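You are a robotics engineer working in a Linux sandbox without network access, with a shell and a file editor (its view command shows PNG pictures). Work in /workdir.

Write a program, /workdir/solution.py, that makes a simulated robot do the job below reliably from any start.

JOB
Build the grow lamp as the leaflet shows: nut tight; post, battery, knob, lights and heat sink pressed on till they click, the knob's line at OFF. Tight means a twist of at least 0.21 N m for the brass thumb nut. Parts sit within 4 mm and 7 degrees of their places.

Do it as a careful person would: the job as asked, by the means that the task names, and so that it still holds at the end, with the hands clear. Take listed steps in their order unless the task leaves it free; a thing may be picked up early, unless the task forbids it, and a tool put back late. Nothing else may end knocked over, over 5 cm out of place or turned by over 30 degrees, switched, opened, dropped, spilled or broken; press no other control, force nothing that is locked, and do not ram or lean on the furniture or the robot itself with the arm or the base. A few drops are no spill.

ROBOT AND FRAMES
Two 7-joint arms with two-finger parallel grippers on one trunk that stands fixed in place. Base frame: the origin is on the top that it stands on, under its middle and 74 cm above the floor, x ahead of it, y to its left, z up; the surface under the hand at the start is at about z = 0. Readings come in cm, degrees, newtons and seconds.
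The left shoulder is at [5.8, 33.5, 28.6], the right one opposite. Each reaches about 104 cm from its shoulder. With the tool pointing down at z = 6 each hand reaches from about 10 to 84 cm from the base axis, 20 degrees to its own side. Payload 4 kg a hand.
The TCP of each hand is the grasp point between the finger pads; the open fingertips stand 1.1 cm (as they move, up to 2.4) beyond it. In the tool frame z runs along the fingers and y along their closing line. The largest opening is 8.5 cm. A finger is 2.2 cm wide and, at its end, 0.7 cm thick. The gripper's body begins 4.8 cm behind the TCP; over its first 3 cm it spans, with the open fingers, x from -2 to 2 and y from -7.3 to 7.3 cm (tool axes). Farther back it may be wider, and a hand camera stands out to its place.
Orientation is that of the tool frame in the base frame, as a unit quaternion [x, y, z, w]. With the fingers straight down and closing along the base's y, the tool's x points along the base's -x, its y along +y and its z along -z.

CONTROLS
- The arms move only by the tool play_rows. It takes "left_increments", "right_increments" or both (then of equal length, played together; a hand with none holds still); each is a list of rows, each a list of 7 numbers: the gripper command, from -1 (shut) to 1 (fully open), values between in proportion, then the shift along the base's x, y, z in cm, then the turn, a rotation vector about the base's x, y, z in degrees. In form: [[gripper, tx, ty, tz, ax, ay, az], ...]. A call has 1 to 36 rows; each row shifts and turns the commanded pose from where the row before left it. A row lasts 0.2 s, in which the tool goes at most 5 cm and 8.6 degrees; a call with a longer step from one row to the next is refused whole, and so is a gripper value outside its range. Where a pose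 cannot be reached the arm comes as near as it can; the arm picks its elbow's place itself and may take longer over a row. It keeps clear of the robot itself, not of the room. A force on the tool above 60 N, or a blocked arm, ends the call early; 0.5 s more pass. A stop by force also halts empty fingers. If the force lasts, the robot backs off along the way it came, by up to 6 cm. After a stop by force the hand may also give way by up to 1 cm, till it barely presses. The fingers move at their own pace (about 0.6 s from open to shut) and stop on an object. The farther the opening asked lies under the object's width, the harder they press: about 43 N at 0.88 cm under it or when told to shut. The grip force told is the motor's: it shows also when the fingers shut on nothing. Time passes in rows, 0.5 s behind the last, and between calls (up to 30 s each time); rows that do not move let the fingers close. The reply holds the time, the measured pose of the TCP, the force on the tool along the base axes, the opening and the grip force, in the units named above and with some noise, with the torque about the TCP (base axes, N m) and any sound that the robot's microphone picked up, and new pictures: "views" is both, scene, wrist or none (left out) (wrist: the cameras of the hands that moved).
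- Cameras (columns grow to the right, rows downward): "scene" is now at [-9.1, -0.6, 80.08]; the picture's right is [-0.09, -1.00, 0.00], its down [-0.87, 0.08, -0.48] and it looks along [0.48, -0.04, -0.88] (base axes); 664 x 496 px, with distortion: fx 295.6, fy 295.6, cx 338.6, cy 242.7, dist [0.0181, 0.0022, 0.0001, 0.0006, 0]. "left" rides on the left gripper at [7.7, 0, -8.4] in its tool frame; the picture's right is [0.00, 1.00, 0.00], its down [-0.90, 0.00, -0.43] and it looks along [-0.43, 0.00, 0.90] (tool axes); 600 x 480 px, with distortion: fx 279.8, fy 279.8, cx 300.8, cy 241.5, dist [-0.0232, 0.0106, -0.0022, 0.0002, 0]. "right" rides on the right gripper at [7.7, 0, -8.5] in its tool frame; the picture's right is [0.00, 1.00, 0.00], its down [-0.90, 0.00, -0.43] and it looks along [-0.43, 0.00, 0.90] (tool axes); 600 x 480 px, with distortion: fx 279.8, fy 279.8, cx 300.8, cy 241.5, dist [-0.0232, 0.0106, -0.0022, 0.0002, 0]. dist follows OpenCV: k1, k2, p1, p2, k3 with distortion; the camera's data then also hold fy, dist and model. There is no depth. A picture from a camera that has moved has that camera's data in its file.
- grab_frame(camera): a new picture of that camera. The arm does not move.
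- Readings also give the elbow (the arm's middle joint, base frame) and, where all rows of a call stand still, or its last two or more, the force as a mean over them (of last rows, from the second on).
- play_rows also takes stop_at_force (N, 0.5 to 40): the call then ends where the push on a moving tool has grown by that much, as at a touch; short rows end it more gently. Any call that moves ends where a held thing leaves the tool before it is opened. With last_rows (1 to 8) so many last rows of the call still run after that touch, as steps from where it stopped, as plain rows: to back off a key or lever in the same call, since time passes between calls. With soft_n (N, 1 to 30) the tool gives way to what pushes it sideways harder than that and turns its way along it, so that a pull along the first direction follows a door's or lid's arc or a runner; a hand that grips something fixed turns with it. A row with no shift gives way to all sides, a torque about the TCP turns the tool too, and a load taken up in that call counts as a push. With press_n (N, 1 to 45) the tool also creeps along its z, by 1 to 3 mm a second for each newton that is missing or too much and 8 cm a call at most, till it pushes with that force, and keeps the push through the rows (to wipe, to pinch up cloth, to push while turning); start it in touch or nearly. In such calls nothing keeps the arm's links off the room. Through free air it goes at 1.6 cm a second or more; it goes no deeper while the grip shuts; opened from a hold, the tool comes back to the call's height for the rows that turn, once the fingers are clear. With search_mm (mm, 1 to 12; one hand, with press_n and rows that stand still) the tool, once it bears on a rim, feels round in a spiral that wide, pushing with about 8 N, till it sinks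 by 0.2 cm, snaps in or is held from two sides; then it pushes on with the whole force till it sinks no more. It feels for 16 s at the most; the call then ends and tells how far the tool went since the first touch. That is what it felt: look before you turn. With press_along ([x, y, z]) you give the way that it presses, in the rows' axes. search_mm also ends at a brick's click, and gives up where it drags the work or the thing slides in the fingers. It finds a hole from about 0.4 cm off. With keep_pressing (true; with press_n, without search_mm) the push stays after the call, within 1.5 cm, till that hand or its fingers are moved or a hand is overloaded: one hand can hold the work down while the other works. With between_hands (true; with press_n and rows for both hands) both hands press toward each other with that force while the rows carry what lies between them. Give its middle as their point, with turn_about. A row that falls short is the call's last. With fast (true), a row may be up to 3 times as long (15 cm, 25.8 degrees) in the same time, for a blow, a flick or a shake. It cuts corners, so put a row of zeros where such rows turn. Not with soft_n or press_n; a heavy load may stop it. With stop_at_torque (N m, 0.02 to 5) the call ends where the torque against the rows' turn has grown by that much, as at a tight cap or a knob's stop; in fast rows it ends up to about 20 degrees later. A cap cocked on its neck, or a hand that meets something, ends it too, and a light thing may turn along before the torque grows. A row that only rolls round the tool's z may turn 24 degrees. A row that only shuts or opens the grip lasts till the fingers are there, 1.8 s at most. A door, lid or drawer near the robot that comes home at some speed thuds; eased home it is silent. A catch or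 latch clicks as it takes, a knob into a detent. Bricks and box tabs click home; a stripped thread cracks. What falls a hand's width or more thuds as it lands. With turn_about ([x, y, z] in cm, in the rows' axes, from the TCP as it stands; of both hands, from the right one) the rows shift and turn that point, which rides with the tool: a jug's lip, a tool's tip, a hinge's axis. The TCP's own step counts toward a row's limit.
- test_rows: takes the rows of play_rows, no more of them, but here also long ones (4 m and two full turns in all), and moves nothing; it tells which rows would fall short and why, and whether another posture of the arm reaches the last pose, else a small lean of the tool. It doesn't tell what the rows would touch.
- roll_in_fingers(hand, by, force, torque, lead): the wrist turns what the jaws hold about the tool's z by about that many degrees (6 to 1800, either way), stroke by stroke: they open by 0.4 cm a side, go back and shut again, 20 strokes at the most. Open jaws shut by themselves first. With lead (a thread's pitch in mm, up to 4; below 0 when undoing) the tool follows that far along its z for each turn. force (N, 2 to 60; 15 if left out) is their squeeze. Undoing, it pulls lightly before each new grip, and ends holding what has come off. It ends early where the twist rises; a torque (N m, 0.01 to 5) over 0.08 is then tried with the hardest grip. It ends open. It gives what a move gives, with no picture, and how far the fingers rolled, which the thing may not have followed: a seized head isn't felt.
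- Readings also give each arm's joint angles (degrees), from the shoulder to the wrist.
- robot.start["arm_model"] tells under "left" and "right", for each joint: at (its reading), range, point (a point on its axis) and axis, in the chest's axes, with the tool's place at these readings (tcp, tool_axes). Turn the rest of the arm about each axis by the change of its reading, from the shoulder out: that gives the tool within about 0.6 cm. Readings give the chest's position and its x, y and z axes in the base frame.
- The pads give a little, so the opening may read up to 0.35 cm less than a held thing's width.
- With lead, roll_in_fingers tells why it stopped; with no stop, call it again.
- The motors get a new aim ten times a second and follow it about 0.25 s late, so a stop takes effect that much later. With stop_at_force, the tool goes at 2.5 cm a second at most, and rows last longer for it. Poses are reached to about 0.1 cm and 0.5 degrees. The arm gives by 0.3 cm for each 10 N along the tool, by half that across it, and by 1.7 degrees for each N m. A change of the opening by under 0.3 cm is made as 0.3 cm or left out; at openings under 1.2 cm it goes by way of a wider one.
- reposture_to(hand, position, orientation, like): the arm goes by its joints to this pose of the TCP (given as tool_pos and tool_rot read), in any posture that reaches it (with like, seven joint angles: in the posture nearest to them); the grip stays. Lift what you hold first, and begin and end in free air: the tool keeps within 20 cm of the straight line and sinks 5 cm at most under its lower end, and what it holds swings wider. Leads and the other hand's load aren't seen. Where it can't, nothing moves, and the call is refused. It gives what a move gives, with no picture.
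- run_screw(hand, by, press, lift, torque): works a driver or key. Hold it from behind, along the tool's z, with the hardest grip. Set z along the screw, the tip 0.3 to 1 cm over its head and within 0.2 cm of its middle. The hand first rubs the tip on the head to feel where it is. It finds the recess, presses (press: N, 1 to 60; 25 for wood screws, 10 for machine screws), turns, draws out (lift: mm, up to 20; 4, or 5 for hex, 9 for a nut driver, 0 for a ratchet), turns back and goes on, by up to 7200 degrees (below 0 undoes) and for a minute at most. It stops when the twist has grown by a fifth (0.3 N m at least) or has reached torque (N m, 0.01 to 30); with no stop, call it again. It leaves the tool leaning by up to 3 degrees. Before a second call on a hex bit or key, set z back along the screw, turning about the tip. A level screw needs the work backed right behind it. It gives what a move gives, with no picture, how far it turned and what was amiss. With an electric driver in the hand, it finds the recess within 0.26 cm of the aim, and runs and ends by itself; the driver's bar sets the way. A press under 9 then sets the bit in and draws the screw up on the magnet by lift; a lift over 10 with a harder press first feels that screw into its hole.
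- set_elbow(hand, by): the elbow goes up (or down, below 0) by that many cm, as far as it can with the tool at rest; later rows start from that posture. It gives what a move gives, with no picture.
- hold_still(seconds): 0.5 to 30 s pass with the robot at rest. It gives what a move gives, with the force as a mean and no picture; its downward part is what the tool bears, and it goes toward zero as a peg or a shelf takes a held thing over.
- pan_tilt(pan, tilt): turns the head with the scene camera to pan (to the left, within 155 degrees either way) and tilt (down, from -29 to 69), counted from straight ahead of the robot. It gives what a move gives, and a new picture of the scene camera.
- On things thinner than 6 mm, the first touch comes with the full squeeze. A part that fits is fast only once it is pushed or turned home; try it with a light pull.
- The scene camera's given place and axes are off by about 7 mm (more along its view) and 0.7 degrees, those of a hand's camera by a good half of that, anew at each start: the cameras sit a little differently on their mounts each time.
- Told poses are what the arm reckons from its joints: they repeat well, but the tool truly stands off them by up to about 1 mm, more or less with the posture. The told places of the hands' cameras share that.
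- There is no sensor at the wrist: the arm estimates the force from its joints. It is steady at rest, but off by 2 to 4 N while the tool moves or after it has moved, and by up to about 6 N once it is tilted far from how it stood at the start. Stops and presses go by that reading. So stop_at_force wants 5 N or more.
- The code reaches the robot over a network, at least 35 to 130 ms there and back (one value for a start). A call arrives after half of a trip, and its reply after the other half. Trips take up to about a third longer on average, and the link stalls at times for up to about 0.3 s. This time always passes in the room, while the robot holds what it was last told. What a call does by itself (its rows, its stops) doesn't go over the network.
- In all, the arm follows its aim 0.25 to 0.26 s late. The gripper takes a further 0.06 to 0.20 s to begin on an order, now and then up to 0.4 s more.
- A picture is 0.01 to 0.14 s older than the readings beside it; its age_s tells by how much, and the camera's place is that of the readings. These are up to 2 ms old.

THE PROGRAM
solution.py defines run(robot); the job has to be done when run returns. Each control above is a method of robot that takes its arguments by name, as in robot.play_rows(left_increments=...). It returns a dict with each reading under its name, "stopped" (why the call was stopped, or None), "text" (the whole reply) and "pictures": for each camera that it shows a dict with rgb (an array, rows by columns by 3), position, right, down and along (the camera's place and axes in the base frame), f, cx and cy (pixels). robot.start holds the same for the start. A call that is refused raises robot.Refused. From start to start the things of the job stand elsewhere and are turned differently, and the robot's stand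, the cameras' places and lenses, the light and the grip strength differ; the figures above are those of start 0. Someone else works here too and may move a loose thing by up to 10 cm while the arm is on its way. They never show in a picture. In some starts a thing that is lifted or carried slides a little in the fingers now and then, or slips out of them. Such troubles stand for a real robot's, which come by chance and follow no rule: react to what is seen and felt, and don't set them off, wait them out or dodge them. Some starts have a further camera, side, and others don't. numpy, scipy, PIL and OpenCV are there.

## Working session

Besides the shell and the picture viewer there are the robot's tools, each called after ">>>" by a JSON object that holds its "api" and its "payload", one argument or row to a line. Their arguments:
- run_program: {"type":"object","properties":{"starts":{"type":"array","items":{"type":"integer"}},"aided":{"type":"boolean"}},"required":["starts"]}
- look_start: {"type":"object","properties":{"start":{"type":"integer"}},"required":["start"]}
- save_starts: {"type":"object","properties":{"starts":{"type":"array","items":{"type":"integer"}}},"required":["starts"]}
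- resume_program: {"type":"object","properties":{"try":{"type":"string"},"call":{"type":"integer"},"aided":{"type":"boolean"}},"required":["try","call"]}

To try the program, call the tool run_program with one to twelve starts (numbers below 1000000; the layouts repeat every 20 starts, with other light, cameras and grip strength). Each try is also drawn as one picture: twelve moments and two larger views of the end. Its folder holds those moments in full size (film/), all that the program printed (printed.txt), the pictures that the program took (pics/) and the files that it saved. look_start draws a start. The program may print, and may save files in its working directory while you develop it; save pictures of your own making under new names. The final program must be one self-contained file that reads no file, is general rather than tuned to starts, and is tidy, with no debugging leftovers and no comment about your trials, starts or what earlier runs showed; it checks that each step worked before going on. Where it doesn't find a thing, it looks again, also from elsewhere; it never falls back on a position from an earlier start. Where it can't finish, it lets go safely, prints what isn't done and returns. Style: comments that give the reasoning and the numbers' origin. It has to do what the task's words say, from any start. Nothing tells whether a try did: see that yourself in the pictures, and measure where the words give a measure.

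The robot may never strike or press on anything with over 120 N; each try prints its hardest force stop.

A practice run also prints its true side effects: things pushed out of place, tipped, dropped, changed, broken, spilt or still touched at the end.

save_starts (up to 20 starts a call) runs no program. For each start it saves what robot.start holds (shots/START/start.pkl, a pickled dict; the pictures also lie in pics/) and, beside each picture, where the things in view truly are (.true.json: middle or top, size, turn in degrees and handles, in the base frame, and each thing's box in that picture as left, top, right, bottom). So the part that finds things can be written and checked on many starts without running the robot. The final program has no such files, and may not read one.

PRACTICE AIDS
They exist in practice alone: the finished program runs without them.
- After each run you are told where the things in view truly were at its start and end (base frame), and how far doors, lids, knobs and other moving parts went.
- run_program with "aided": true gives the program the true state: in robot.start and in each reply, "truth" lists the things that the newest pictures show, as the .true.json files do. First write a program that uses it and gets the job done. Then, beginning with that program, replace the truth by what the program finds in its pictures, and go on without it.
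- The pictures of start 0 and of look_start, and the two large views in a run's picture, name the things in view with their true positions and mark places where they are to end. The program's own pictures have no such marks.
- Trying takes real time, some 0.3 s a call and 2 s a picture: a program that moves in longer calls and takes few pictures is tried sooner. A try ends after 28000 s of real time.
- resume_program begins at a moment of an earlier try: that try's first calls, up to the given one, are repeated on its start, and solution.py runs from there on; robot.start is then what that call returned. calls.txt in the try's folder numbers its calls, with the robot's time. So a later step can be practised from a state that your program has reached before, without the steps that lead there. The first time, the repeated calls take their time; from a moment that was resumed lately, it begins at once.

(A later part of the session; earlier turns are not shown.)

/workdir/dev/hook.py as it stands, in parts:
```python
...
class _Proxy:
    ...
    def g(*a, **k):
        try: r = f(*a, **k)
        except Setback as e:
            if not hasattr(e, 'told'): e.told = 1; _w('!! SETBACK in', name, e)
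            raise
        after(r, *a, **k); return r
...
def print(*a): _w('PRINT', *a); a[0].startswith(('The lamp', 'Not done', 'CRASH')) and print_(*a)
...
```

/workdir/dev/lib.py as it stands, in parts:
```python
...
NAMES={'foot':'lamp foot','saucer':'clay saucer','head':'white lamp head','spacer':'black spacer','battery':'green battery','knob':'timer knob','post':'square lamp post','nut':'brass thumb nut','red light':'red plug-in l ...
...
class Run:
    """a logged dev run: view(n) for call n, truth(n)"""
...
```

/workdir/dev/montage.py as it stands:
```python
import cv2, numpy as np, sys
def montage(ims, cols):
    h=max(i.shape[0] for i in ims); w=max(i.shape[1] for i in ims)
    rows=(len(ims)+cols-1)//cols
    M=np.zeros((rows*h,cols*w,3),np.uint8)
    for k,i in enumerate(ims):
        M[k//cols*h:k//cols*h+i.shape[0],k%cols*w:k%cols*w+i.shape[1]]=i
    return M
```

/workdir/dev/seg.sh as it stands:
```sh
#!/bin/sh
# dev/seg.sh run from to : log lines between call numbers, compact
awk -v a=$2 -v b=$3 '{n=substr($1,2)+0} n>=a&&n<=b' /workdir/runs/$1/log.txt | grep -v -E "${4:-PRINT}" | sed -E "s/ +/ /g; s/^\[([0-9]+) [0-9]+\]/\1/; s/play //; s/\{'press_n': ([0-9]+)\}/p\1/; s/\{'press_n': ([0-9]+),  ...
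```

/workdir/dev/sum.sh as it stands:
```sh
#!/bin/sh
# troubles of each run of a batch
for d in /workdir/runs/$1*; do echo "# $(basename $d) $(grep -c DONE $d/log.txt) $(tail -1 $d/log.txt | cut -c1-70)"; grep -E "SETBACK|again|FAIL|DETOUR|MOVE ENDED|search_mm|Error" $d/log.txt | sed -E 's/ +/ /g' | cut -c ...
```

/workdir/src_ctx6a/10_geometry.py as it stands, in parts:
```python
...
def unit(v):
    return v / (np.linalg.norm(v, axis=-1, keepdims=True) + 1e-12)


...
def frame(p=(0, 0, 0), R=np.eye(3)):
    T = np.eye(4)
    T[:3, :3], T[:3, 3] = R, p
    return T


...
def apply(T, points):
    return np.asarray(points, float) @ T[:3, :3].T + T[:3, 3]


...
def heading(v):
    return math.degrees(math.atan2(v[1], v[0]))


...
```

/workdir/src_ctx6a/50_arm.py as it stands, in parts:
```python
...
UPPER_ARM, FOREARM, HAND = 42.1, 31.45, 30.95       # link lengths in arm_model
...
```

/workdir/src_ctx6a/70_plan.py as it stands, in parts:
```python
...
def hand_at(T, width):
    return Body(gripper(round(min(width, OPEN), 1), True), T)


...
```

```bash
cd /workdir && dev/sum.sh 020_start16 40 200; dev/sum.sh 020_start28 40 200; grep -n "DROPS" runs/020*/log.txt | cut -c1-220; ls runs/020_start16 runs/020_start16/film
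```

```text
# 020_start16 3 [261 623] PRINT Not done: post, head, spacer, nut, red light, blue lig
[65 206] follow battery 1 FAIL [21.89 14.7 1.8 ] y90.9 t0.0 s0.04 T[28.8, 20.5, 1.8] y-98 t0
[71 220] again battery T[28.8, 20.5, 1.8] y-98 t0 cpu 51 mb 399
[118 312] INJECTED again post [23.34 0.22 20.87]
[118 312] !! SETBACK in route it slipped out of the fingers
[158 444] MOVE ENDED [ 51.14 -63.77 5.46] [ 48.14 -64.21 8.06] [ 1.1 69.9 57.2 63.1 -19.2 83.9 -79.9]
[162 454] MOVE ENDED [ 51.14 -63.77 5.46] [ 47.41 -64.37 17.38] [ -16.9 53. 9.9 60.1 21.4 92.2 -107.4]
[166 460] MOVE ENDED [ 51.14 -63.77 5.46] [ 47.56 -64.51 18.43] [ -17.7 52.3 8.4 59.1 22.3 93.5 -108.2]
[167 462] !! SETBACK in route the arm did not get there
[168 464] MOVE ENDED [ 51.14 -63.77 5.46] [ 48.73 -64.47 18.44] [ -16.9 54.2 9.9 55.4 21.2 95.4 -107.3]
[172 471] MOVE ENDED [ 51.14 -63.77 5.46] [ 47.79 -64.56 19.71] [ -19.3 51.7 4.6 57.8 25. 95.6 -110.7]
[176 476] MOVE ENDED [ 51.14 -63.77 5.46] [ 47.9 -64.74 21.66] [ -19.3 50.6 5. 56.1 25. 97.5 -110. ]
[177 478] !! SETBACK in route the arm did not get there
[178 481] MOVE ENDED [ 46.63 -66.04 5.4 ] [ 46.49 -66.01 8.27] [ -16.2 63.6 12.2 59.5 22.4 87.5 -134.3]
[182 490] MOVE ENDED [ 46.63 -66.04 5.4 ] [ 45.51 -65.63 19.58] [ -21. 53.1 1.8 58.6 30. 98.4 -126.9]
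[186 495] MOVE ENDED [ 46.63 -66.04 5.4 ] [ 46.74 -65.87 13.83] [ -20.7 58.9 1.5 57.7 30.2 94.7 -133.2]
[187 497] MOVE ENDED [ 46.84 -65.68 19.79] [ 46.81 -65.73 18.73] [ -20.7 55.5 1.5 55.2 30.3 99.5 -127.3]
[187 497] !! SETBACK in route the arm did not get there
[188 500] MOVE ENDED [ 51.14 -63.77 5.46] [ 45.91 -65.85 18.18] [ -20.8 53.9 2.1 59.4 29.8 96.1 -129.5]
[191 504] MOVE ENDED [ 51.14 -63.77 5.46] [ 47.53 -65.74 21.95] [ -20.7 53.2 0.9 53. 30.9 101.8 -129.9]
[195 508] MOVE ENDED [ 51.14 -63.77 5.46] [ 47.46 -65.78 22.42] [ -20.7 53.1 0.8 52.6 31.3 102.5 -129.3]
[196 510] !! SETBACK in route the arm did not get there
[197 513] MOVE ENDED [ 46.63 -66.04 5.4 ] [ 46.49 -66.05 8.85] [ -20.7 63.4 1.5 58.5 30.5 91.1 -139.3]
[201 520] MOVE ENDED [ 46.63 -66.04 5.4 ] [ 46.47 -66.09 14.38] [ -20.8 58.9 1.5 57.2 30.6 95.8 -136. ]
[205 525] MOVE ENDED [ 46.63 -66.04 5.4 ] [ 46.47 -65.97 23.89] [ -21.1 52.9 0.6 51.4 32.3 105.6 -129.4]
[206 526] MOVE ENDED [ 46.4 -65.97 27.02] [ 46. -65.77 24.34] [ -21. 52.9 0.9 51.4 32.4 106.7 -128.6]
[206 526] !! SETBACK in route the arm did not get there
[207 528] MOVE ENDED [ 51.14 -63.77 5.46] [ 46.61 -65.91 23.73] [ -20.8 53. 1.5 51.4 31.5 105.1 -130. ]
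[208 529] MOVE ENDED [ 46.61 -65.91 27. ] [ 46.15 -65.83 24.3 ] [ -20.7 52.8 1.9 51.2 31.5 106.3 -129. ]
[210 532] MOVE ENDED [ 51.14 -63.77 5.46] [ 46.97 -66.06 23.41] [ -21.6 53.1 -0.3 51.3 32.2 104.6 -131.9]
[211 533] MOVE ENDED [ 46.97 -66.06 27. ] [ 46.5 -65.88 23.8 ] [ -21.4 53. 0. 51.3 32.3 105.7 -130.9]
[213 536] MOVE ENDED [ 51.14 -63.77 5.46] [ 46.06 -66.13 22.77] [ -22.4 51.5 -1.1 55.4 32.3 101.8 -134.2]
[213 536] !! SETBACK in route the arm did not get there
[214 540] MOVE ENDED [ 46.63 -66.04 5.4 ] [ 46.79 -66.16 7.56] [ -21.3 64.5 -0.2 58.4 31.9 90.1 -142. ]
[218 546] MOVE ENDED [ 46.63 -66.04 5.4 ] [ 46.4 -66.2 8.16] [ -21. 64.2 0.6 58.4 31.5 90.9 -141.1]
[219 548] MOVE ENDED [ 46.51 -66.06 12.59] [ 45.08 -66.04 9.9 ] [ -21. 61.2 1.3 62.1 31.3 90.4 -140.8]
[222 554] MOVE ENDED [ 46.63 -66.04 5.4 ] [ 46.42 -66.19 8.59] [ -21.1 63.8 0.4 58.4 31.6 91.3 -141.1]
[223 555] !! SETBACK in route the arm did not get there
[224 558] MOVE ENDED [ 51.14 -63.77 5.46] [ 45.15 -65.89 14.52] [ -20.7 57.2 1.8 61.3 31. 94. -138.4]
[227 563] MOVE ENDED [ 51.14 -63.77 5.46] [ 45.42 -65.89 22.91] [ -20.9 51.3 1.3 56.8 31.9 101.7 -134.8]
[231 567] MOVE ENDED [ 51.14 -63.77 5.46] [ 46.94 -65.79 22.37] [ -20.6 53.3 0.7 53.1 31.9 103. -134.5]
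# 020_start28 3 [291 666] PRINT Not done: post, head, spacer, nut, red light, blue lig
[75 228] INJECTED again battery [32.16 12.96 8.26]
[75 228] !! SETBACK in route it slipped out of the fingers
[140 360] INJECTED again post [45.22 11.03 21.07]
[140 360] !! SETBACK in route it slipped out of the fingers
[183 502] MOVE ENDED [ 53.62 -61.4 5.46] [ 50.86 -61.99 7.57] [-5.7 69.1 37. 51.6 -4.1 91.5 54.2]
[187 510] MOVE ENDED [ 53.62 -61.4 5.46] [ 49.71 -62.06 12.96] [-17.6 59.8 3.7 54.2 23.2 95.5 41. ]
[191 517] MOVE ENDED [ 53.62 -61.4 5.46] [ 49.76 -62.09 16.43] [-18.5 57.7 2.1 51.8 24.2 99.7 42.5]
[192 518] !! SETBACK in route the arm did not get there
[193 522] MOVE ENDED [ 53.62 -61.4 5.46] [ 51.29 -62.36 15.8 ] [-11.3 60.9 21.9 47.9 10.3 98.9 -36.9]
[194 523] MOVE ENDED [ 50.78 -62.39 17.31] [ 50.82 -62.08 16.12] [-11.7 60.8 20.2 47.9 11.9 100.1 -29.5]
[195 524] MOVE ENDED [ 50.82 -62.08 27. ] [ 50.08 -61.78 16.66] [-11.7 60.8 20.3 47.9 12.2 101.9 -28.6]
[197 527] MOVE ENDED [ 53.62 -61.4 5.46] [ 49.9 -61.94 16.64] [-18.2 60.2 2.3 47.5 24.6 104.1 -38.1]
[198 528] MOVE ENDED [ 49.9 -61.94 27. ] [ 49.4 -61.7 17.34] [-18.1 59.9 2.4 47.6 24.8 105.4 -36.9]
[200 530] MOVE ENDED [ 53.62 -61.4 5.46] [ 49.52 -61.79 17.15] [-17.5 60. 4.1 47.5 23.7 104.9 -43.4]
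[201 531] !! SETBACK in route the arm did not get there
[202 533] MOVE ENDED [ 53.62 -61.4 5.46] [ 49.44 -61.7 17.19] [-18.1 60. 2. 47.6 25.1 105.3 -33.7]
[203 534] MOVE ENDED [ 49.44 -61.7 27. ] [ 48.85 -61.44 17.63] [-18. 59.9 2.2 47.7 25.1 106.7 -32.9]
[205 536] MOVE ENDED [ 53.62 -61.4 5.46] [ 49.07 -61.7 17.52] [-18.3 60. 1.3 47.7 26.1 106.2 -28.2]
[209 542] MOVE ENDED [ 53.62 -61.4 5.46] [ 48.12 -61.03 25.62] [-15.3 54.2 9.6 44.9 22.3 112.6 -18.7]
[210 543] !! SETBACK in route the arm did not get there
[211 546] MOVE ENDED [ 53.62 -61.4 5.46] [ 48.05 -61.05 25.59] [-13.9 54.3 13.6 45.1 19.8 112.1 -34.8]
[215 551] MOVE ENDED [ 53.62 -61.4 5.46] [ 47.69 -60.88 26.31] [-14.4 54.1 12.4 44.6 20.8 113.6 -28.1]
[219 556] MOVE ENDED [ 53.62 -61.4 5.46] [ 48.25 -61.09 25.41] [-13.6 54.4 14.4 45.2 19.2 111.6 -37.1]
[220 557] MOVE ENDED [ 48.75 -61.28 26.99] [ 48.71 -61.09 25.64] [-14.4 56.6 13.1 40.7 20.2 115.3 -29.8]
[220 557] !! SETBACK in route the arm did not get there
[221 559] MOVE ENDED [ 48.99 -63.44 5.4 ] [ 48.77 -61.38 24.16] [-15. 57.2 11.5 42. 21. 113.5 -23.7]
[222 560] MOVE ENDED [ 48.71 -61.09 25.64] [ 48.31 -61.06 24.52] [-14.7 57.3 12.6 42. 20.3 114.6 -27.6]
[223 561] MOVE ENDED [ 48.31 -61.06 27. ] [ 48.01 -60.89 24.79] [-14.6 57.2 12.7 42.1 20.5 115.3 -27.1]
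[225 565] MOVE ENDED [ 48.99 -63.44 5.4 ] [ 46.8 -60.78 23.54] [-18.9 55.3 -0.4 48. 28. 113.1 -28.5]
[227 567] MOVE ENDED [ 48.02 -60.86 27. ] [ 47.67 -60.68 25.12] [-16.9 57. 5.5 41.8 25. 117.2 -29.3]
[229 570] MOVE ENDED [ 48.99 -63.44 5.4 ] [ 46.89 -61.05 21.47] [-18.3 56.2 1.6 49.8 26.5 110. -17.1]
[230 572] !! SETBACK in route the arm did not get there
[231 574] MOVE ENDED [ 48.99 -63.44 5.4 ] [ 47.72 -60.76 24.12] [-16.4 57.4 7.4 42.8 23.4 115.7 -34.7]
[232 576] MOVE ENDED [ 47.67 -60.68 25.15] [ 46.16 -60.19 24.48] [-16.6 55. 6.3 47.7 23.9 114.4 -30.9]
[235 582] MOVE ENDED [ 48.99 -63.44 5.4 ] [ 47.69 -62.88 8.61] [ -6.8 67. 31.3 56.4 5.1 90.7 -129.1]
[239 590] MOVE ENDED [ 48.99 -63.44 5.4 ] [ 47.4 -62.96 16.59] [ -18. 59. 3.1 53.1 27.3 102.2 -127.4]
[240 591] !! SETBACK in route the arm did not get there
[241 594] MOVE ENDED [ 53.62 -61.4 5.46] [ 48.63 -62.71 23.93] [ -18.3 57.2 1.7 42.9 29.7 113.2 -104.5]
[242 595] MOVE ENDED [ 48.43 -62.82 24.61] [ 48.24 -62.38 24.23] [ -17.6 57.3 3.7 42.7 28.4 114.1 -111.3]
[243 596] MOVE ENDED [ 48.24 -62.38 27. ] [ 47.97 -62.25 24.47] [ -17.5 57.3 3.8 42.7 28.4 114.8 -110.7]
runs/020_start16/log.txt:1:[0 0] DROPS {'white light': 0.3035186790236492, 'post': 0.8279642827020873, 'red light': 0.35365095197504054, 'x': 0}
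runs/020_start17/log.txt:1:[0 0] DROPS {'head': 0.742707462587775, 'spacer': 0.2843681278404976, 'knob': 0.580469640456162, 'x': 0}
runs/020_start18/log.txt:1:[0 0] DROPS {'head': 0.8101181639653717, 'battery': 0.30706559288546026, 'heat sink': 0.7478191453570777, 'x': 0}
runs/020_start19/log.txt:1:[0 0] DROPS {'heat sink': 0.7781792475836096, 'white light': 0.6289545053266453, 'blue light': 0.5961680037220655, 'x': 0}
runs/020_start23/log.txt:1:[0 0] DROPS {'knob': 0.3163945344773326, 'saucer': 0.47106355117012094, 'white light': 0.7560693751441849, 'x': 0}
runs/020_start26/log.txt:1:[0 0] DROPS {'battery': 0.4985625453913307, 'saucer': 0.6636587726932837, 'heat sink': 0.8133188229139046, 'x': 0}
runs/020_start28/log.txt:1:[0 0] DROPS {'post': 0.8522804749269272, 'nut': 0.5956084894156201, 'battery': 0.7156312753605253, 'x': 0}
runs/020_start29/log.txt:1:[0 0] DROPS {'blue light': 0.8210388673661588, 'knob': 0.27211330000985373, 'spacer': 0.3540619081848174, 'x': 0}
runs/020_start16:
calls.txt
film
film.png
log.pkl
log.txt
pics
printed.txt
rec.pkl
solution.py

runs/020_start16/film:
00_0s.png
01_24s.png
02_52s.png
03_72s.png
04_122s.png
05_162s.png
06_210s.png
07_271s.png
08_337s.png
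09_398s.png
10_513s.png
11_623s.png
```

View /workdir/runs/020_start16/film/11_623s.png

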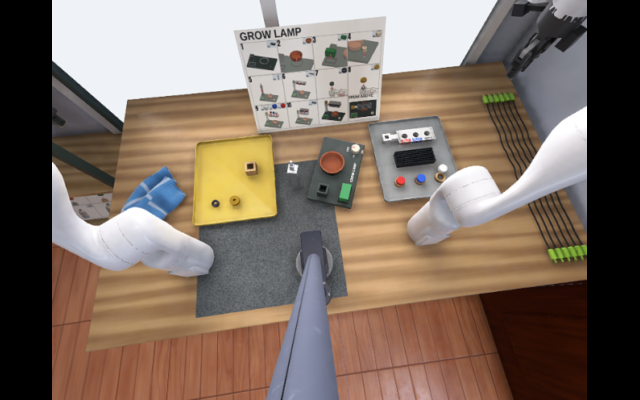

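View /workdir/runs/020_start28/film/09_427s.png

```text
The path /workdir/runs/020_start28/film/09_427s.png does not exist. Please provide a valid path.
```

```bash
cd /workdir && ls runs/020_start28/film; dev/seg.sh 020_start16 112 158; dev/seg.sh 020_start28 136 183
```

```text
00_0s.png
01_25s.png
02_55s.png
03_83s.png
04_143s.png
05_187s.png
06_226s.png
07_279s.png
08_346s.png
09_435s.png
10_546s.png
11_666s.png
112 post 1 ok [32.03 16.44 8.68] y-0.0 t0.1 s0.77 T[32.0 16.5 8.7] y-90 t0
112 post 2 ok [32.03 16.44 8.67] y-0.1 t0.1 s0.75 T[32.0 16.5 8.7] y-90 t0
115 held [32.06 16.39 9.7] y-0.4 t0.4 s0.70 tool [-0.05 0.02 6.67] T[32.0 16.5 9.7] y-90 t0
118 INJECTED again post [23.34 0.22 20.87]
118 !! SETBACK in route it slipped out of the fingers
125 search post 3 [34.26 -1.25 1.14] y-1.1 t88.1 s0.40 | [14.98 19.63 1.02] y172.0 t88.1 s0.33 T[24.7 2.8 8.3] y-106 t0
146 repo l {} [32.88 -4.08 27.05] F [0.6 1.7 0.3] w 8.53
156 search post 14 [42.48 -68.14 1.22] y116.8 t88.0 s0.73 | [24.74 2.84 8.33] y74.6 t0.1 s0.71 T[24.7 2.8 8.3] y-106 t0
156 == PLAN post right direct cost 6.3 slant 45 open 3.0
158 r {} the right wrist leant on something up to 15 N |  the arm was blocked (hand on something outside) [48.14 -64.21 8.06] F [-1.4 -0.4 3.0] w 3.05
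158 MOVE ENDED [51.14 -63.77 5.46] [48.14 -64.21 8.06] [1.1 69.9 57.2 63.1 -19.2 83.9 -79.9]
137 held [35.99 27.9 9.6] y1.3 t0.3 s0.70 tool [-0.02 0.04 6.85] T[36.1 27.8 9.7] y-89 t0
140 INJECTED again post [45.22 11.03 21.07]
140 !! SETBACK in route it slipped out of the fingers
147 search post 3 [50.45 -10.07 1.15] y2.9 t87.9 s0.41 | [51.06 -10.62 8.29] y31.7 t0.1 s0.38 T[43.6 13.0 4.3] y69 t66
173 repo l {} [31.68 -4.08 26.99] F [0.0 1.0 -0.2] w 8.48
179 search post 14 [44.74 -65.31 1.17] y113.8 t88.0 s0.49 | [1.9 -30.79 8.17] y20.1 t0.5 s0.27 T[43.6 13.0 4.3] y69 t66
179 == PLAN post right direct cost 6.3 slant 45 open 3.0
181 repo l {} [33.45 48.89 26.97] F [-0.7 1.3 -1.3] w 8.48
183 r {} the right forearm leant on something up to 74 N | hardest press of base trunk or arm so far: 74 N |  the arm was blocked (forearm on something outside) [50.86 -61.99 7.57] F [0.3 1.
183 MOVE ENDED [53.62 -61.4 5.46] [50.86 -61.99 7.57] [-5.7 69.1 37. 51.6 -4.1 91.5 54.2]
```

```bash
cd /workdir && cat > dev/t12.py <<'E'
"""t12.py RUN n n n ... : the raw pictures of calls side by side"""
from lib import *
R=Run(sys.argv[1]); ns=[min(R.files,key=lambda k:abs(k-int(a))) for a in sys.argv[2:]]; print(ns)
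ims=[cv2.resize(cv2.imread(R.files[n])[::-1,::-1],(450,360),interpolation=cv2.INTER_AREA) for n in ns]
ims+=[0*ims[0]]*(-len(ims)%min(3,len(ims)))
cv2.imwrite('/workdir/view/a.png',np.vstack([np.hstack(ims[i:i+3]) for i in range(0,len(ims),3)]))
E
cd dev; python3 t12.py 020_start28 143 145 147; cp ../view/a.png ../view/b.png;  python3 t12.py 020_start16 121 123 125; python3 -c "
import cv2,numpy as np
cv2.imwrite('../view/a.png',np.vstack([cv2.imread('../view/b.png'),cv2.imread('../view/a.png')]))"
```

```text
[143, 145, 147]
[121, 123, 125]
```

View /workdir/view/a.png

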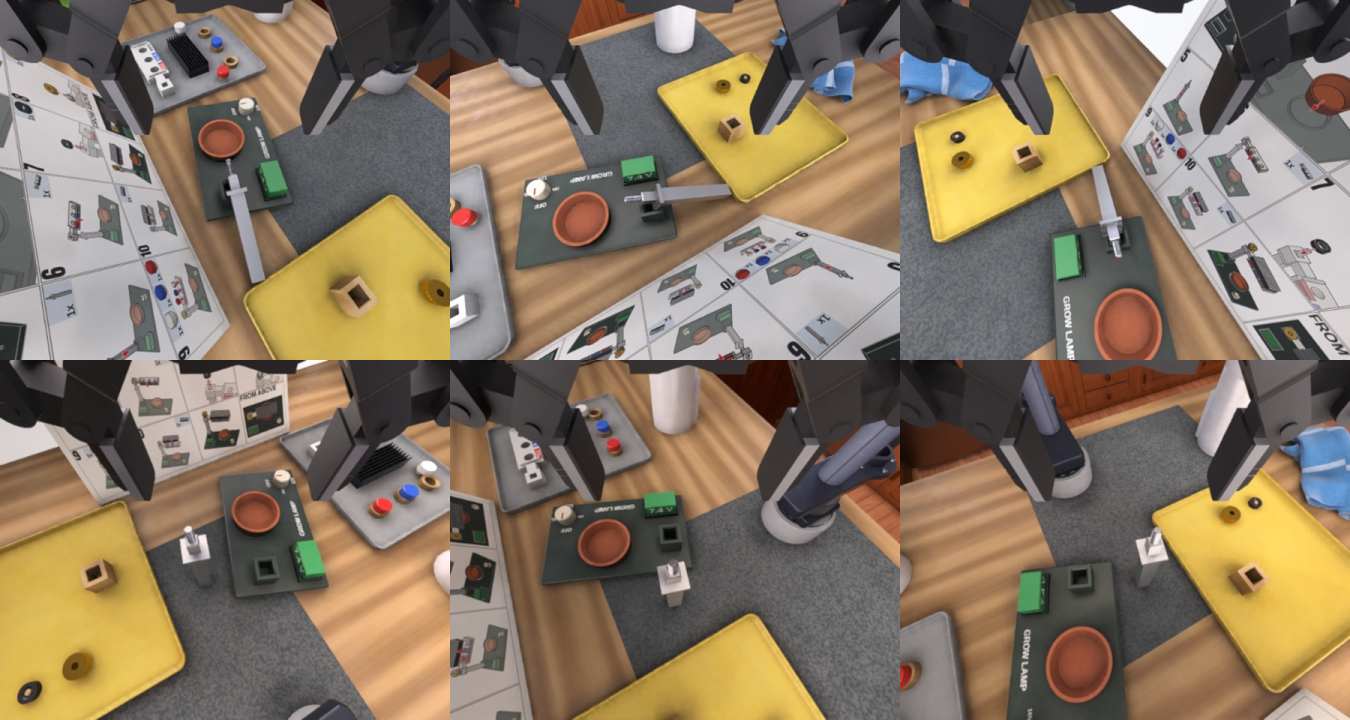

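```bash
cd /workdir && dev/seg.sh 020_start17 96 400 "repo" 210 | head -70
```

```text
98 INJECTED again knob [40.87 16.99 6.38]
98 !! SETBACK in route it slipped out of the fingers
98 PRINT knob: it slipped out of the fingers
105 search knob 3 [33.79 12.27 1.34] y-139.9 t89.9 s0.61 | [33.87 12.25 1.36] y39.0 t90.1 s0.59 T[33.9 12.2 1.4] y-141 t90
105 == PLAN knob left DETOUR cost 2.1 slant 15 open 4.6
107 knob 1 ok [33.85 12.3 1.42] y-139.8 t90.1 s0.61 T[33.9 12.2 1.4] y-141 t90
109 knob 1 ok [33.85 12.29 1.42] y-139.9 t90.1 s0.62 T[33.9 12.2 1.4] y-141 t90
109 knob 2 ok [33.86 12.29 1.43] y-139.8 t90.2 s0.62 T[33.9 12.2 1.4] y-141 t90
113 held [33.83 12.36 2.43] y-139.9 t90.9 s0.54 tool [0.07 -0.03 1.95] T[33.9 12.3 2.4] y-140 t90
115 held [35.01 35.03 3.82] y129.7 t90.4 s0.54 tool [0.07 -0.05 1.96] T[34.9 34.9 3.8] y129 t91
117 l {'press_n': 6.4} [34.98 35.06 3.78] F [-0.2 -0.1 6.8] w 2.81
118 l {'press_n': 6.4} [34.98 35.06 3.78] F [0.0 -0.4 6.1] w 2.81
120 again knob T[34.9 35.0 1.8] y130 t90 cpu 62 mb 394
120 == PLAN knob left DETOUR cost 6.3 slant 45 open 4.6
122 knob 1 ok [35.29 35.31 1.8] y-50.6 t90.0 s0.51 T[34.9 35.0 1.8] y130 t90
122 again knob T[34.9 35.0 1.8] y130 t90 cpu 64 mb 394
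122 == PLAN knob left DETOUR cost 6.6 slant 45 open 4.6
124 knob 1 ok [35.27 35.3 1.81] y-50.7 t90.0 s0.46 T[34.9 35.0 1.8] y130 t90
124 again knob T[34.9 35.0 1.8] y130 t90 cpu 66 mb 394
124 == PLAN knob left DETOUR cost 6.7 slant 45 open 4.6
126 knob 1 ok [35.33 35.33 1.82] y-50.6 t90.0 s0.52 T[34.9 35.0 1.8] y130 t90
128 knob 1 ok [35.51 35.48 1.87] y-51.5 t89.9 s0.53 T[34.9 35.0 1.8] y130 t90
128 knob 2 ok [35.45 35.44 1.87] y-51.2 t89.9 s0.51 T[34.9 35.0 1.8] y130 t90
131 held [35.39 35.5 2.81] y132.2 t89.6 s0.47 tool [-0.01 -0.08 2.23] T[34.8 35.0 2.7] y131 t90
133 l {} left hand out of reach approached as far as the arm can: row 9 (row 9: joint 4 at its end (1 is at the shoulder); short by 1.7 cm and 2.0 degrees) [40.44 -36.7 7.29] F [0.3 0.5 -3.6] w 2.77
133 MOVE ENDED [30.47 -46.34 4.49] [40.44 -36.7 7.29] [74.3 83.4 25.5 3.1 0.4 86.9 -88.9]
135 l {} left hand out of reach approached as far as the arm can: row 5 (row 5: joint 4 at its end (1 is at the shoulder); short by 2.9 cm and 0.0 degrees) [44.26 -31.14 24.15] F [-0.1 -1.9 -1.5] w 2.77
135 MOVE ENDED [44.25 -31.28 27.] [44.26 -31.14 24.15] [66.9 69.5 22. 1.6 -3.2 99.1 -80.8]
137 l {} left hand out of reach approached as far as the arm can: row 4 (row 4: joint 4 at its end (1 is at the shoulder); short by 2.5 cm and 2.0 degrees) [43.62 -32.57 22.3] F [0.5 0.4 -2.7] w 2.77
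137 MOVE ENDED [30.47 -46.34 4.49] [43.62 -32.57 22.3] [68.8 71.2 23.9 2. -2.8 96.9 -81.7]
139 l {} left hand out of reach approached as far as the arm can: row 1 (row 1: joint 4 at its end (1 is at the shoulder); short by 1.8 cm and 0.0 degrees) [44.26 -30.92 24.97] F [-0.5 -1.5 -1.2] w 2.77
139 MOVE ENDED [44.2 -31.06 27.] [44.26 -30.92 24.97] [66.8 68.8 23.5 1.6 -4.9 99.6 -80.4]
141 l {} left hand out of reach approached as far as the arm can: row 4 (row 4: joint 4 at its end (1 is at the shoulder); short by 1.3 cm and 1.0 degrees) [43.3 -32.98 22.11] F [0.8 1.1 -0.6] w 2.77
141 MOVE ENDED [30.47 -46.34 4.49] [43.3 -32.98 22.11] [69.7 71.5 26.4 2.1 -4.2 96.5 -82.1]
142 !! SETBACK in route the arm did not get there
142 PRINT knob: the arm did not get there
142 !! SETBACK in put_away there is no place to leave it
142 PRINT knob: there is no place to leave it
142 !! SETBACK in put_away there is no place to leave it
142 PRINT knob: there is no place to leave it
142 !! SETBACK in put_away there is no place to leave it
142 PRINT knob: there is no place to leave it
142 !! SETBACK in put_away there is no place to leave it
142 PRINT knob: there is no place to leave it
142 !! SETBACK in put_away there is no place to leave it
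142 PRINT knob: there is no place to leave it
142 !! SETBACK in put_away there is no place to leave it
142 PRINT knob: there is no place to leave it
142 !! SETBACK in put_away there is no place to leave it
142 PRINT knob: there is no place to leave it
142 PRINT Stopped: the knob would not go on.
142 !! SETBACK in put_away there is no place to leave it
142 PRINT The left arm is not parked: there is no place to leave it.
142 PRINT Not done: knob post head spacer nut red light blue light white light heat sink
```

```bash
cd /workdir && dev/seg.sh 020_start18 228 400 "repo" 210 | head -50
```

```text
229 red light 1 FAIL [25.37 -20.73 1.5] y-1.8 t0.0 s0.11 T[24.6 -21.5 1.6] y-52 t60
235 search red light 3 [24.51 -21.86 1.32] y0.9 t0.0 s0.56 T[24.6 -21.5 1.6] y-52 t60
235 again red light T[24.6 -21.5 1.6] y-52 t60 cpu 79 mb 399
235 == PLAN red light left direct cost 1.2 slant 0 open 4.4
237 red light 1 ok [24.56 -21.99 1.5] y0.8 t0.0 s0.50 T[24.6 -21.5 1.6] y-52 t60
239 red light 1 ok [24.3 -21.52 0.93] y0.7 t3.5 s0.59 T[24.6 -21.5 1.6] y-52 t60
239 red light 2 ok [24.32 -21.55 0.92] y0.7 t0.0 s0.58 T[24.6 -21.5 1.6] y-52 t60
240 !! SETBACK in grip it is not between the fingers
240 PRINT red light: it is not between the fingers
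240 == PLAN red light left direct cost 1.7 slant 0 open 4.4
242 red light 1 ok [24.54 -21.69 0.93] y0.6 t0.0 s0.62 T[24.6 -21.5 1.6] y-52 t60
243 l {}  the force on the tool changed by as much as was asked; the commanded pose now lies on the row's line as far along as the tool got [24.47 -21.7 4.99] F [1.1 -0.2 -0.1] w 4.35
243 MOVE ENDED [24.54 -21.69 3.38] [24.47 -21.7 4.99] [56.1 55.2 -29.9 75.5 29.3 56.9 28.1]
245 red light 1 ok [24.55 -21.65 0.94] y0.6 t0.0 s0.57 T[24.6 -21.5 1.6] y-52 t60
245 red light 2 ok [24.38 -21.95 1.66] y-1.1 t19.0 s0.73 T[24.6 -21.5 1.6] y-52 t60
246 !! SETBACK in grip it is not between the fingers
246 PRINT red light: it is not between the fingers
246 == PLAN red light left direct cost 2.8 slant 16 open 4.4
248 red light 1 FAIL [24.83 -21.82 1.62] y-0.8 t19.0 s0.41 T[24.6 -21.5 1.6] y-52 t60
254 search red light 3 [24.33 -21.98 1.34] y-0.4 t0.0 s0.59 T[24.6 -21.5 1.6] y-52 t60
254 again red light T[24.6 -21.5 1.6] y-52 t60 cpu 85 mb 399
254 == PLAN red light left direct cost 1.4 slant 0 open 4.4
256 red light 1 FAIL [24.78 -21.88 1.5] y-0.4 t0.0 s0.38 T[24.6 -21.5 1.6] y-52 t60
262 search red light 3 [24.36 -21.97 1.37] y-0.5 t0.0 s0.58 T[24.6 -21.5 1.6] y-52 t60
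262 again red light T[24.6 -21.5 1.6] y-52 t60 cpu 86 mb 399
262 == PLAN red light left direct cost 1.4 slant 0 open 4.4
264 red light 1 ok [24.93 -21.9 1.5] y-0.4 t0.0 s0.46 T[24.6 -21.5 1.6] y-52 t60
266 red light 1 FAIL [25.09 -22.01 1.5] y-0.6 t0.0 s0.29 T[24.6 -21.5 1.6] y-52 t60
267 !! SETBACK in grip it is not between the fingers
267 PRINT red light: it is not between the fingers
267 == PLAN red light left direct cost 1.8 slant 0 open 4.4
269 red light 1 ok [24.28 -21.62 1.5] y-0.3 t0.0 s0.54 T[24.6 -21.5 1.6] y-52 t60
269 again red light T[24.6 -21.5 1.6] y-52 t60 cpu 88 mb 399
269 == PLAN red light left direct cost 1.5 slant 0 open 4.4
271 red light 1 ok [24.28 -21.76 1.5] y-0.2 t0.0 s0.51 T[24.6 -21.5 1.6] y-52 t60
273 red light 1 ok [24.63 -21.94 1.01] y-0.3 t5.2 s0.60 T[24.6 -21.5 1.6] y-52 t60
273 red light 2 ok [24.6 -21.93 1.01] y-0.4 t0.0 s0.60 T[24.6 -21.5 1.6] y-52 t60
274 !! SETBACK in grip it is not between the fingers
274 PRINT red light: it is not between the fingers
274 == PLAN red light left direct cost 2.1 slant 0 open 4.4
277 red light 1 FAIL [24.49 -21.43 1.06] y-0.7 t5.5 s0.41 T[24.6 -21.5 1.6] y-52 t60
283 search red light 3 [24.49 -21.87 1.37] y-0.4 t0.0 s0.57 T[24.6 -21.5 1.6] y-52 t60
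283 again red light T[24.6 -21.5 1.6] y-52 t60 cpu 91 mb 399
283 == PLAN red light left direct cost 2.0 slant 0 open 4.4
285 red light 1 FAIL [24.48 -21.49 1.5] y-0.3 t0.0 s0.31 T[24.6 -21.5 1.6] y-52 t60
291 search red light 3 [24.37 -21.98 1.35] y0.1 t0.0 s0.60 T[24.6 -21.5 1.6] y-52 t60
291 again red light T[24.6 -21.5 1.6] y-52 t60 cpu 93 mb 399
291 == PLAN red light left direct cost 2.1 slant 0 open 4.4
293 red light 1 FAIL [24.45 -21.52 1.5] y0.1 t0.0 s0.33 T[24.6 -21.5 1.6] y-52 t60
299 search red light 3 [24.34 -21.97 1.34] y-0.3 t0.0 s0.60 T[24.6 -21.5 1.6] y-52 t60
```

```bash
cd /workdir; grep -n -i "saucer" runs/020_start19/log.txt | sed -E 's/ +/ /g' | cut -c1-170 | tail -12; cd dev; python3 - <<'E'
from lib import *
R=Run('020_start19')
last=None
for n,(m,k,r) in enumerate(R.L):
    for t in r.get('truth') or []:
        if t['name']=='clay saucer':
            s=(t['centre'],t['tilt'])
            if s!=last: print(n,s); last=s
E
cd ..; dev/seg.sh 020_start19 268 292 "repo" 200 | head -30
```

```text
12:[33 86] search saucer 14 [36.14 31.83 1.27] y-1.6 t0.2 s0.86 | [36.2 31.37 1.27] y1.5 t0.0 s0.54 T[36.1, 32.0, 1.4] y-87 t0
25:[44 155] == PLAN saucer left direct cost 1.2 slant 0 open 9.6
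27:[49 172] follow saucer 1 ok [36.17 31.89 1.4 ] y-1.5 t0.1 s0.87 T[36.1, 32.0, 1.4] y-87 t0
28:[51 176] follow saucer 1 ok [36.17 31.93 1.37] y-1.5 t0.1 s0.84 T[36.1, 32.0, 1.4] y-87 t0
29:[51 176] follow saucer 2 ok [36.16 31.91 1.36] y-0.7 t0.1 s0.82 T[36.1, 32.0, 1.4] y-87 t0
39:[65 200] follow saucer 1 ok [26.26 -3.84 2.19] y13.3 t0.0 s0.96 T[26.3, -3.8, 2.2] y-73 t0
41:[65 200] DONE saucer T[26.3, -3.8, 2.2] y-73 t0 cpu 55 mb 401
0 ([36.1, 32.0, 1.4], 0)
54 ([36.1, 32.0, 2.4], 0)
56 ([29.1, -5.7, 4.6], 0)
57 ([29.2, -5.6, 4.6], 0)
58 ([26.3, -3.8, 3.7], 0)
60 ([26.3, -3.8, 2.8], 0)
61 ([26.3, -3.8, 2.2], 0)
335 ([26.0, -3.6, 2.5], 5)
383 ([26.1, -3.6, 2.5], 5)
268 l {'press_n': 8.0} [26.5 -4.24 18.23] F [-0.1 1.6 5.9] w 2.55
269 l {'press_n': 8.0} [26.49 -4.25 18.2] F [1.2 3.4 7.5] w 2.55
270 l {'press_n': 18.0} heard: snap [26.5 -4.24 17.65] F [0.4 2.4 14.5] w 2.55
273 head 1 ok [28.82 -3.16 14.65] y-152.9 t0.1 s0.88 T[28.8 -3.0 14.7] y-153 t0
273 blue light 1 ok [26.49 -4.35 15.16] y87.9 t0.0 s0.75 T[26.5 -4.2 15.2] y-141 t0
273 misfit [0.04 -0.02 0.01 0.]
273 DONE blue light T[26.5 -4.2 15.2] y-141 t0 cpu 85 mb 401
273 == PLAN white light left direct cost 2.7 slant 10 open 4.4
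274 l {} left hand out of reach approached as far as the arm can: row 14 (row 14: the arm would meet the other arm; short by 2.1 cm and 3.0 degrees) [26.01 -29.11 11.95] F [0.3 -0.8 0.0] w 4.44
274 MOVE ENDED [23.66 -40.09 7.77] [26.01 -29.11 11.95] [61.4 53.3 -22.1 61.2 17.8 61.8 28.2]
278 l {} left hand out of reach approached as far as the arm can: row 3 (row 3: the arm would meet the other arm; short by 1.1 cm and 1.0 degrees) [26.78 -22.87 26.05] F [0.2 0.3 -0.6] w 4.44
278 MOVE ENDED [23.66 -40.09 7.77] [26.78 -22.87 26.05] [67.4 37.9 -1.7 61.2 -1.4 75.8 51.7]
282 l {} left hand out of reach approached as far as the arm can: row 3 (row 3: the arm would meet the other arm; short by 1.1 cm and 1.0 degrees) [26.73 -22.86 25.99] F [0.4 -0.1 0.4] w 4.44
282 MOVE ENDED [23.66 -40.09 7.77] [26.73 -22.86 25.99] [67.7 38. -1.7 61.1 -0.9 75.9 51.3]
283 !! SETBACK in route the arm did not get there
283 PRINT white light: the arm did not get there
283 == PLAN white light right direct cost 3.6 slant 10 open 4.4
288 white light 1 ok [23.65 -41.09 1.48] y-0.5 t0.0 s0.87 T[23.7 -41.1 1.5] y-171 t0
290 white light 1 ok [23.64 -41.11 1.47] y-0.4 t0.0 s0.77 T[23.7 -41.1 1.5] y-171 t0
290 white light 2 ok [23.63 -41.09 1.46] y-0.2 t0.0 s0.84 T[23.7 -41.1 1.5] y-171 t0
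```

```bash
cd /workdir && grep -n -E "INJECTED|search blue|SETBACK" runs/020_start29/log.txt | sed -E 's/ +/ /g' | cut -c1-200 | head -14
```

```text
19:[37 92] search blue light 14 [ 21.54 -30.92 1.34] y3.2 t0.0 s0.83 | [ 21.11 -31.37 1.75] y138.9 t90.0 s0.34 T[21.5, -31.0, 1.5] y-90 t0
65:[97 262] INJECTED again knob [16.27 21.13 5.81]
66:[97 262] !! SETBACK in route it slipped out of the fingers
133:[181 430] INJECTED again spacer [30.06 21.08 10.95]
134:[181 430] !! SETBACK in route it slipped out of the fingers
199:[262 763] INJECTED again blue light [21.83 -7.68 19.67]
200:[262 763] !! SETBACK in route it slipped out of the fingers
202:[269 777] search blue light 3 T[60.5, -26.5, -65.7] y-106 t90
204:[301 860] search blue light 14 [32.25 50.15 1.24] y0.1 t0.0 s0.18 | [30.74 54.04 1.34] y13.7 t90.0 s0.17 T[60.5, -26.5, -65.7] y-106 t90
207:[335 946] search blue light 14 T[60.5, -26.5, -65.7] y-106 t90
208:[335 946] !! SETBACK in locate the blue light is nowhere to be seen
214:[347 976] search blue light 3 [29.87 5.16 2.5 ] y40.3 t90.0 s0.10 T[60.5, -26.5, -65.7] y-106 t90
215:[377 1055] search blue light 14 [31.26 52.74 1.1 ] y0.1 t0.0 s0.18 | [27.41 57.01 1.41] y-22.3 t90.0 s0.18 T[60.5, -26.5, -65.7] y-106 t90
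216:[407 1133] search blue light 14 T[60.5, -26.5, -65.7] y-106 t90
```

```bash
cd /workdir/dev && python3 - <<'E'
from lib import *
for k in range(20):
    try: L=pickle.load(open(sorted(glob.glob(f'/workdir/runs/01[12]_start{k}/log.pkl'))[-1],'rb'))
    except Exception as e: print(k,'none'); continue
    tr={}
    for r in L: tr.update({t['name']:t for t in r['truth']})
    if k==0:
        for n,t in tr.items():
            if n not in NAMES.values(): print(n,t)
    lf=tr['grow lamp leaflet']; g=tr['grey lamp tray']; y=tr['yellow lamp tray']
    print(k,'leaf',lf['centre'][:2],round(lf['yaw']),'grey',g['centre'][:2],round(g['yaw']),'yel',y['centre'][:2],round(y['yaw']),[(n[:9],t['centre'][:2],round(t['yaw'])) for n,t in tr.items() if n not in NAMES.values()])
    del L
E
```

```text
blue towel {'name': 'blue towel', 'centre': [21.9, 52.0, 2.0], 'corners': [[11.4, 52.3, 1.1], [25.8, 41.9, 1.6], [36.6, 48.9, 1.7], [19.4, 58.7, 2.7]], 'top_z': 6.0, 'own_corners': [[20.0, 52.3, 0.1], [13.4, 47.8, 1.2], [30.0, 46.6, 1.5], [36.3, 48.4, 0.1]], 'lies_open': 0.21}
drip tube {'name': 'drip tube', 'centre': [21.5, -63.9, 0.2], 'corners': [[-4.5, -63.9, 0.7], [-4.5, -63.9, 0.7], [47.5, -63.9, 0.7], [47.5, -63.9, 0.7]], 'top_z': 0.7}Traceback (most recent call last):
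  File "<stdin>", line 11, in <module>
KeyError: 'yaw'
```

```bash
cd /workdir/dev && python3 - <<'E'
from lib import *
for k in range(20):
    try: L=pickle.load(open(sorted(glob.glob(f'/workdir/runs/01[12]_start{k}/log.pkl'))[-1],'rb'))
    except Exception as e: print(k,'none'); continue
    tr={}; tubes={}
    for r in L:
        tr.update({t['name']:t for t in r['truth']})
        for t in r['truth']:
            if 'tube' in t['name']: tubes[tuple(t['centre'])]=t
    lf=tr['grow lamp leaflet']; g=tr['grey lamp tray']; y=tr['yellow lamp tray']
    tb=max(tubes.values(),key=lambda t:t['centre'][1]) if tubes else None
    s=''
    if tb:
        c=np.array(tb['corners'])[:,:2]; a,b=c[c[:,0].argmin()],c[c[:,0].argmax()]; d=unit(b-a); n=np.array([d[1],-d[0]])
        s=f"tube {a} {b} hd {heading(d):.0f} from grey {(a-g['centre'][:2])@n:.0f} from base {a@n:.0f} n{len(tubes)} last {min(np.array(t['centre'][:2])@-n for t in tubes.values()):.0f}"
    print(k,'leaf',lf['centre'][:2],round(lf['yaw']),'grey',g['centre'][:2],round(g['yaw']),'yel',y['centre'][:2],s,[n for n in tr if n not in NAMES.values() and 'tube' not in n and 'towel' not in n])
    del L
E
```

```text
0 leaf [55.5, -2.0] -90 grey [30.0, -31.0] -90 yel [30.0, 27.0] tube [ -4.5 -62. ] [ 47.5 -62. ] hd 0 from grey 31 from base 62 n3 last -66 []
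1 leaf [55.5, -2.0] -90 grey [30.0, -31.0] -90 yel [30.0, 27.0] tube [ -4.5 -62. ] [ 47.5 -62. ] hd 0 from grey 31 from base 62 n11 last -71 []
2 leaf [61.0, -8.0] -91 grey [35.0, -36.0] -90 yel [35.0, 22.0] tube [  0.5 -67. ] [ 52.5 -67. ] hd 0 from grey 31 from base 67 n3 last -71 []
3 leaf [55.5, -2.0] -90 grey [30.0, -31.0] -90 yel [30.0, 27.0] tube [ -4.5 -62. ] [ 47.5 -62. ] hd 0 from grey 31 from base 62 n3 last -66 []
4 leaf [55.5, -2.0] -90 grey [30.0, -31.0] -90 yel [30.0, 27.0] tube [ -4.5 -62. ] [ 47.5 -62. ] hd 0 from grey 31 from base 62 n6 last -71 []
5 leaf [60.5, 3.0] -90 grey [35.0, -26.0] -90 yel [34.2, 32.6] tube [  0.5 -57. ] [ 52.5 -57. ] hd 0 from grey 31 from base 57 n4 last -63 []
6 leaf [56.3, -3.2] -91 grey [30.0, -31.0] -90 yel [28.7, 27.3] tube [ -4.5 -62. ] [ 47.5 -62. ] hd 0 from grey 31 from base 62 n3 last -66 []
7 leaf [56.3, -0.7] -92 grey [30.0, -31.0] -90 yel [28.6, 25.8] tube [ -4.5 -62. ] [ 47.5 -62. ] hd 0 from grey 31 from base 62 n3 last -66 []
8 leaf [61.0, 2.2] -90 grey [35.0, -26.0] -90 yel [34.0, 33.3] tube [  0.5 -57. ] [ 52.5 -57. ] hd 0 from grey 31 from base 57 n4 last -63 []
9 leaf [55.5, -2.0] -90 grey [30.0, -31.0] -90 yel [29.0, 26.1] tube [ -4.5 -62. ] [ 47.5 -62. ] hd 0 from grey 31 from base 62 n4 last -68 []
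10 leaf [60.5, -12.0] -90 grey [34.7, -42.8] -90 yel [35.0, 17.0] tube [  0.5 -72. ] [ 52.5 -72. ] hd 0 from grey 29 from base 72 n2 last -74 []
11 leaf [55.5, -2.0] -90 grey [30.0, -31.0] -90 yel [28.7, 26.6] tube [ -4.5 -62. ] [ 47.5 -62. ] hd 0 from grey 31 from base 62 n5 last -66 []
12 leaf [60.5, 3.0] -90 grey [35.0, -26.0] -90 yel [35.0, 32.0] tube [  0.5 -57. ] [ 52.5 -57. ] hd 0 from grey 31 from base 57 n4 last -63 []
13 leaf [56.1, -12.6] -90 grey [30.0, -36.0] -90 yel [30.0, 22.0] tube [ -4.5 -67. ] [ 47.5 -67. ] hd 0 from grey 31 from base 67 n5 last -71 []
14 leaf [56.0, -6.9] -90 grey [30.0, -36.0] -90 yel [29.2, 22.9] tube [ -4.5 -67. ] [ 47.5 -67. ] hd 0 from grey 31 from base 67 n5 last -71 []
15 leaf [60.5, -12.0] -90 grey [34.7, -41.1] -89 yel [33.6, 18.5] tube [  0.5 -72. ] [ 52.5 -72. ] hd 0 from grey 31 from base 72 n2 last -74 []
16 leaf [55.5, -7.0] -90 grey [30.0, -36.0] -90 yel [30.0, 22.0] tube [ -4.5 -67. ] [ 47.5 -67. ] hd 0 from grey 31 from base 67 n5 last -71 []
17 leaf [61.1, 4.4] -91 grey [35.0, -26.0] -90 yel [34.3, 31.4] tube [  0.5 -57. ] [ 52.5 -57. ] hd 0 from grey 31 from base 57 n4 last -63 []
18 leaf [55.5, -2.0] -90 grey [29.2, -30.0] -88 yel [28.6, 28.4] tube [ -4.5 -62. ] [ 47.5 -62. ] hd 0 from grey 32 from base 62 n5 last -66 []
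19 leaf [55.5, -2.0] -90 grey [30.0, -31.0] -90 yel [29.4, 27.1] tube [ -4.5 -62. ] [ 47.5 -62. ] hd 0 from grey 31 from base 62 n5 last -66 []
```

```bash
cd /workdir/dev && python3 - <<'E'
from lib import *
for run,mid in (('020_start16',-7),('020_start28',3)):
    R=Run(run); out=[]
    for n,(m,k,r) in enumerate(R.L):
        if n and 'outside' in (r.get('stopped') or '') and 'right' in r['text']:
            T=frame(r['right_tool_pos'],Rotation.from_quat(r['right_tool_rot']).as_matrix())
            h=hand_at(T,r['right_width']); c=apply(T,h.shape.corners); i=c[:,1].argmin()
            out.append((n,r['stopped'][21:32],apply(T,-HAND*Z).round().tolist(),round(c[i,1]-mid,1),np.round(r['right_elbow']).tolist()))
    for o in out[::4]: print(run,o)
E
```

```text
020_start16 (158, 'ght hand): ', [65.0, -56.0, 33.0], np.float64(-63.7), [46.0, -33.0, 43.0])
020_start16 (172, 'ht hand): t', [64.0, -56.0, 44.0], np.float64(-63.5), [37.0, -44.0, 55.0])
020_start16 (191, 'ht hand): t', [66.0, -56.0, 45.0], np.float64(-62.8), [37.0, -45.0, 54.0])
020_start16 (210, 'ht hand): t', [66.0, -56.0, 46.0], np.float64(-63.2), [37.0, -46.0, 54.0])
020_start16 (218, 'ght hand): ', [66.0, -56.0, 30.0], np.float64(-63.3), [41.0, -47.0, 47.0])
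020_start16 (231, 'ht hand): t', [66.0, -56.0, 45.0], np.float64(-62.8), [37.0, -45.0, 54.0])
020_start16 (246, 'ht hand): t', [64.0, -56.0, 47.0], np.float64(-63.1), [36.0, -45.0, 55.0])
020_start28 (183, 'ght hand): ', [69.0, -54.0, 31.0], np.float64(-69.8), [45.0, -38.0, 43.0])
020_start28 (195, 'ht hand): t', [69.0, -54.0, 40.0], np.float64(-71.9), [42.0, -41.0, 49.0])
020_start28 (203, 'ht hand): t', [69.0, -54.0, 40.0], np.float64(-71.7), [41.0, -45.0, 50.0])
020_start28 (219, 'ht hand): t', [68.0, -54.0, 48.0], np.float64(-71.7), [39.0, -42.0, 53.0])
020_start28 (227, 'ht hand): t', [69.0, -54.0, 47.0], np.float64(-71.3), [40.0, -44.0, 51.0])
020_start28 (242, 'ht hand): t', [69.0, -54.0, 46.0], np.float64(-71.4), [40.0, -44.0, 51.0])
020_start28 (251, 'ht hand): t', [69.0, -54.0, 47.0], np.float64(-71.9), [40.0, -44.0, 52.0])
020_start28 (256, 'ht hand): t', [69.0, -54.0, 47.0], np.float64(-71.6), [39.0, -45.0, 52.0])
020_start28 (262, 'ht hand): t', [69.0, -54.0, 46.0], np.float64(-71.5), [40.0, -44.0, 51.0])
020_start28 (269, 'ht hand): t', [69.0, -54.0, 44.0], np.float64(-71.7), [40.0, -43.0, 51.0])
020_start28 (282, 'ht hand): t', [69.0, -54.0, 46.0], np.float64(-71.7), [41.0, -40.0, 51.0])
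020_start28 (289, 'ht hand): t', [68.0, -53.0, 46.0], np.float64(-70.9), [41.0, -37.0, 51.0])
```

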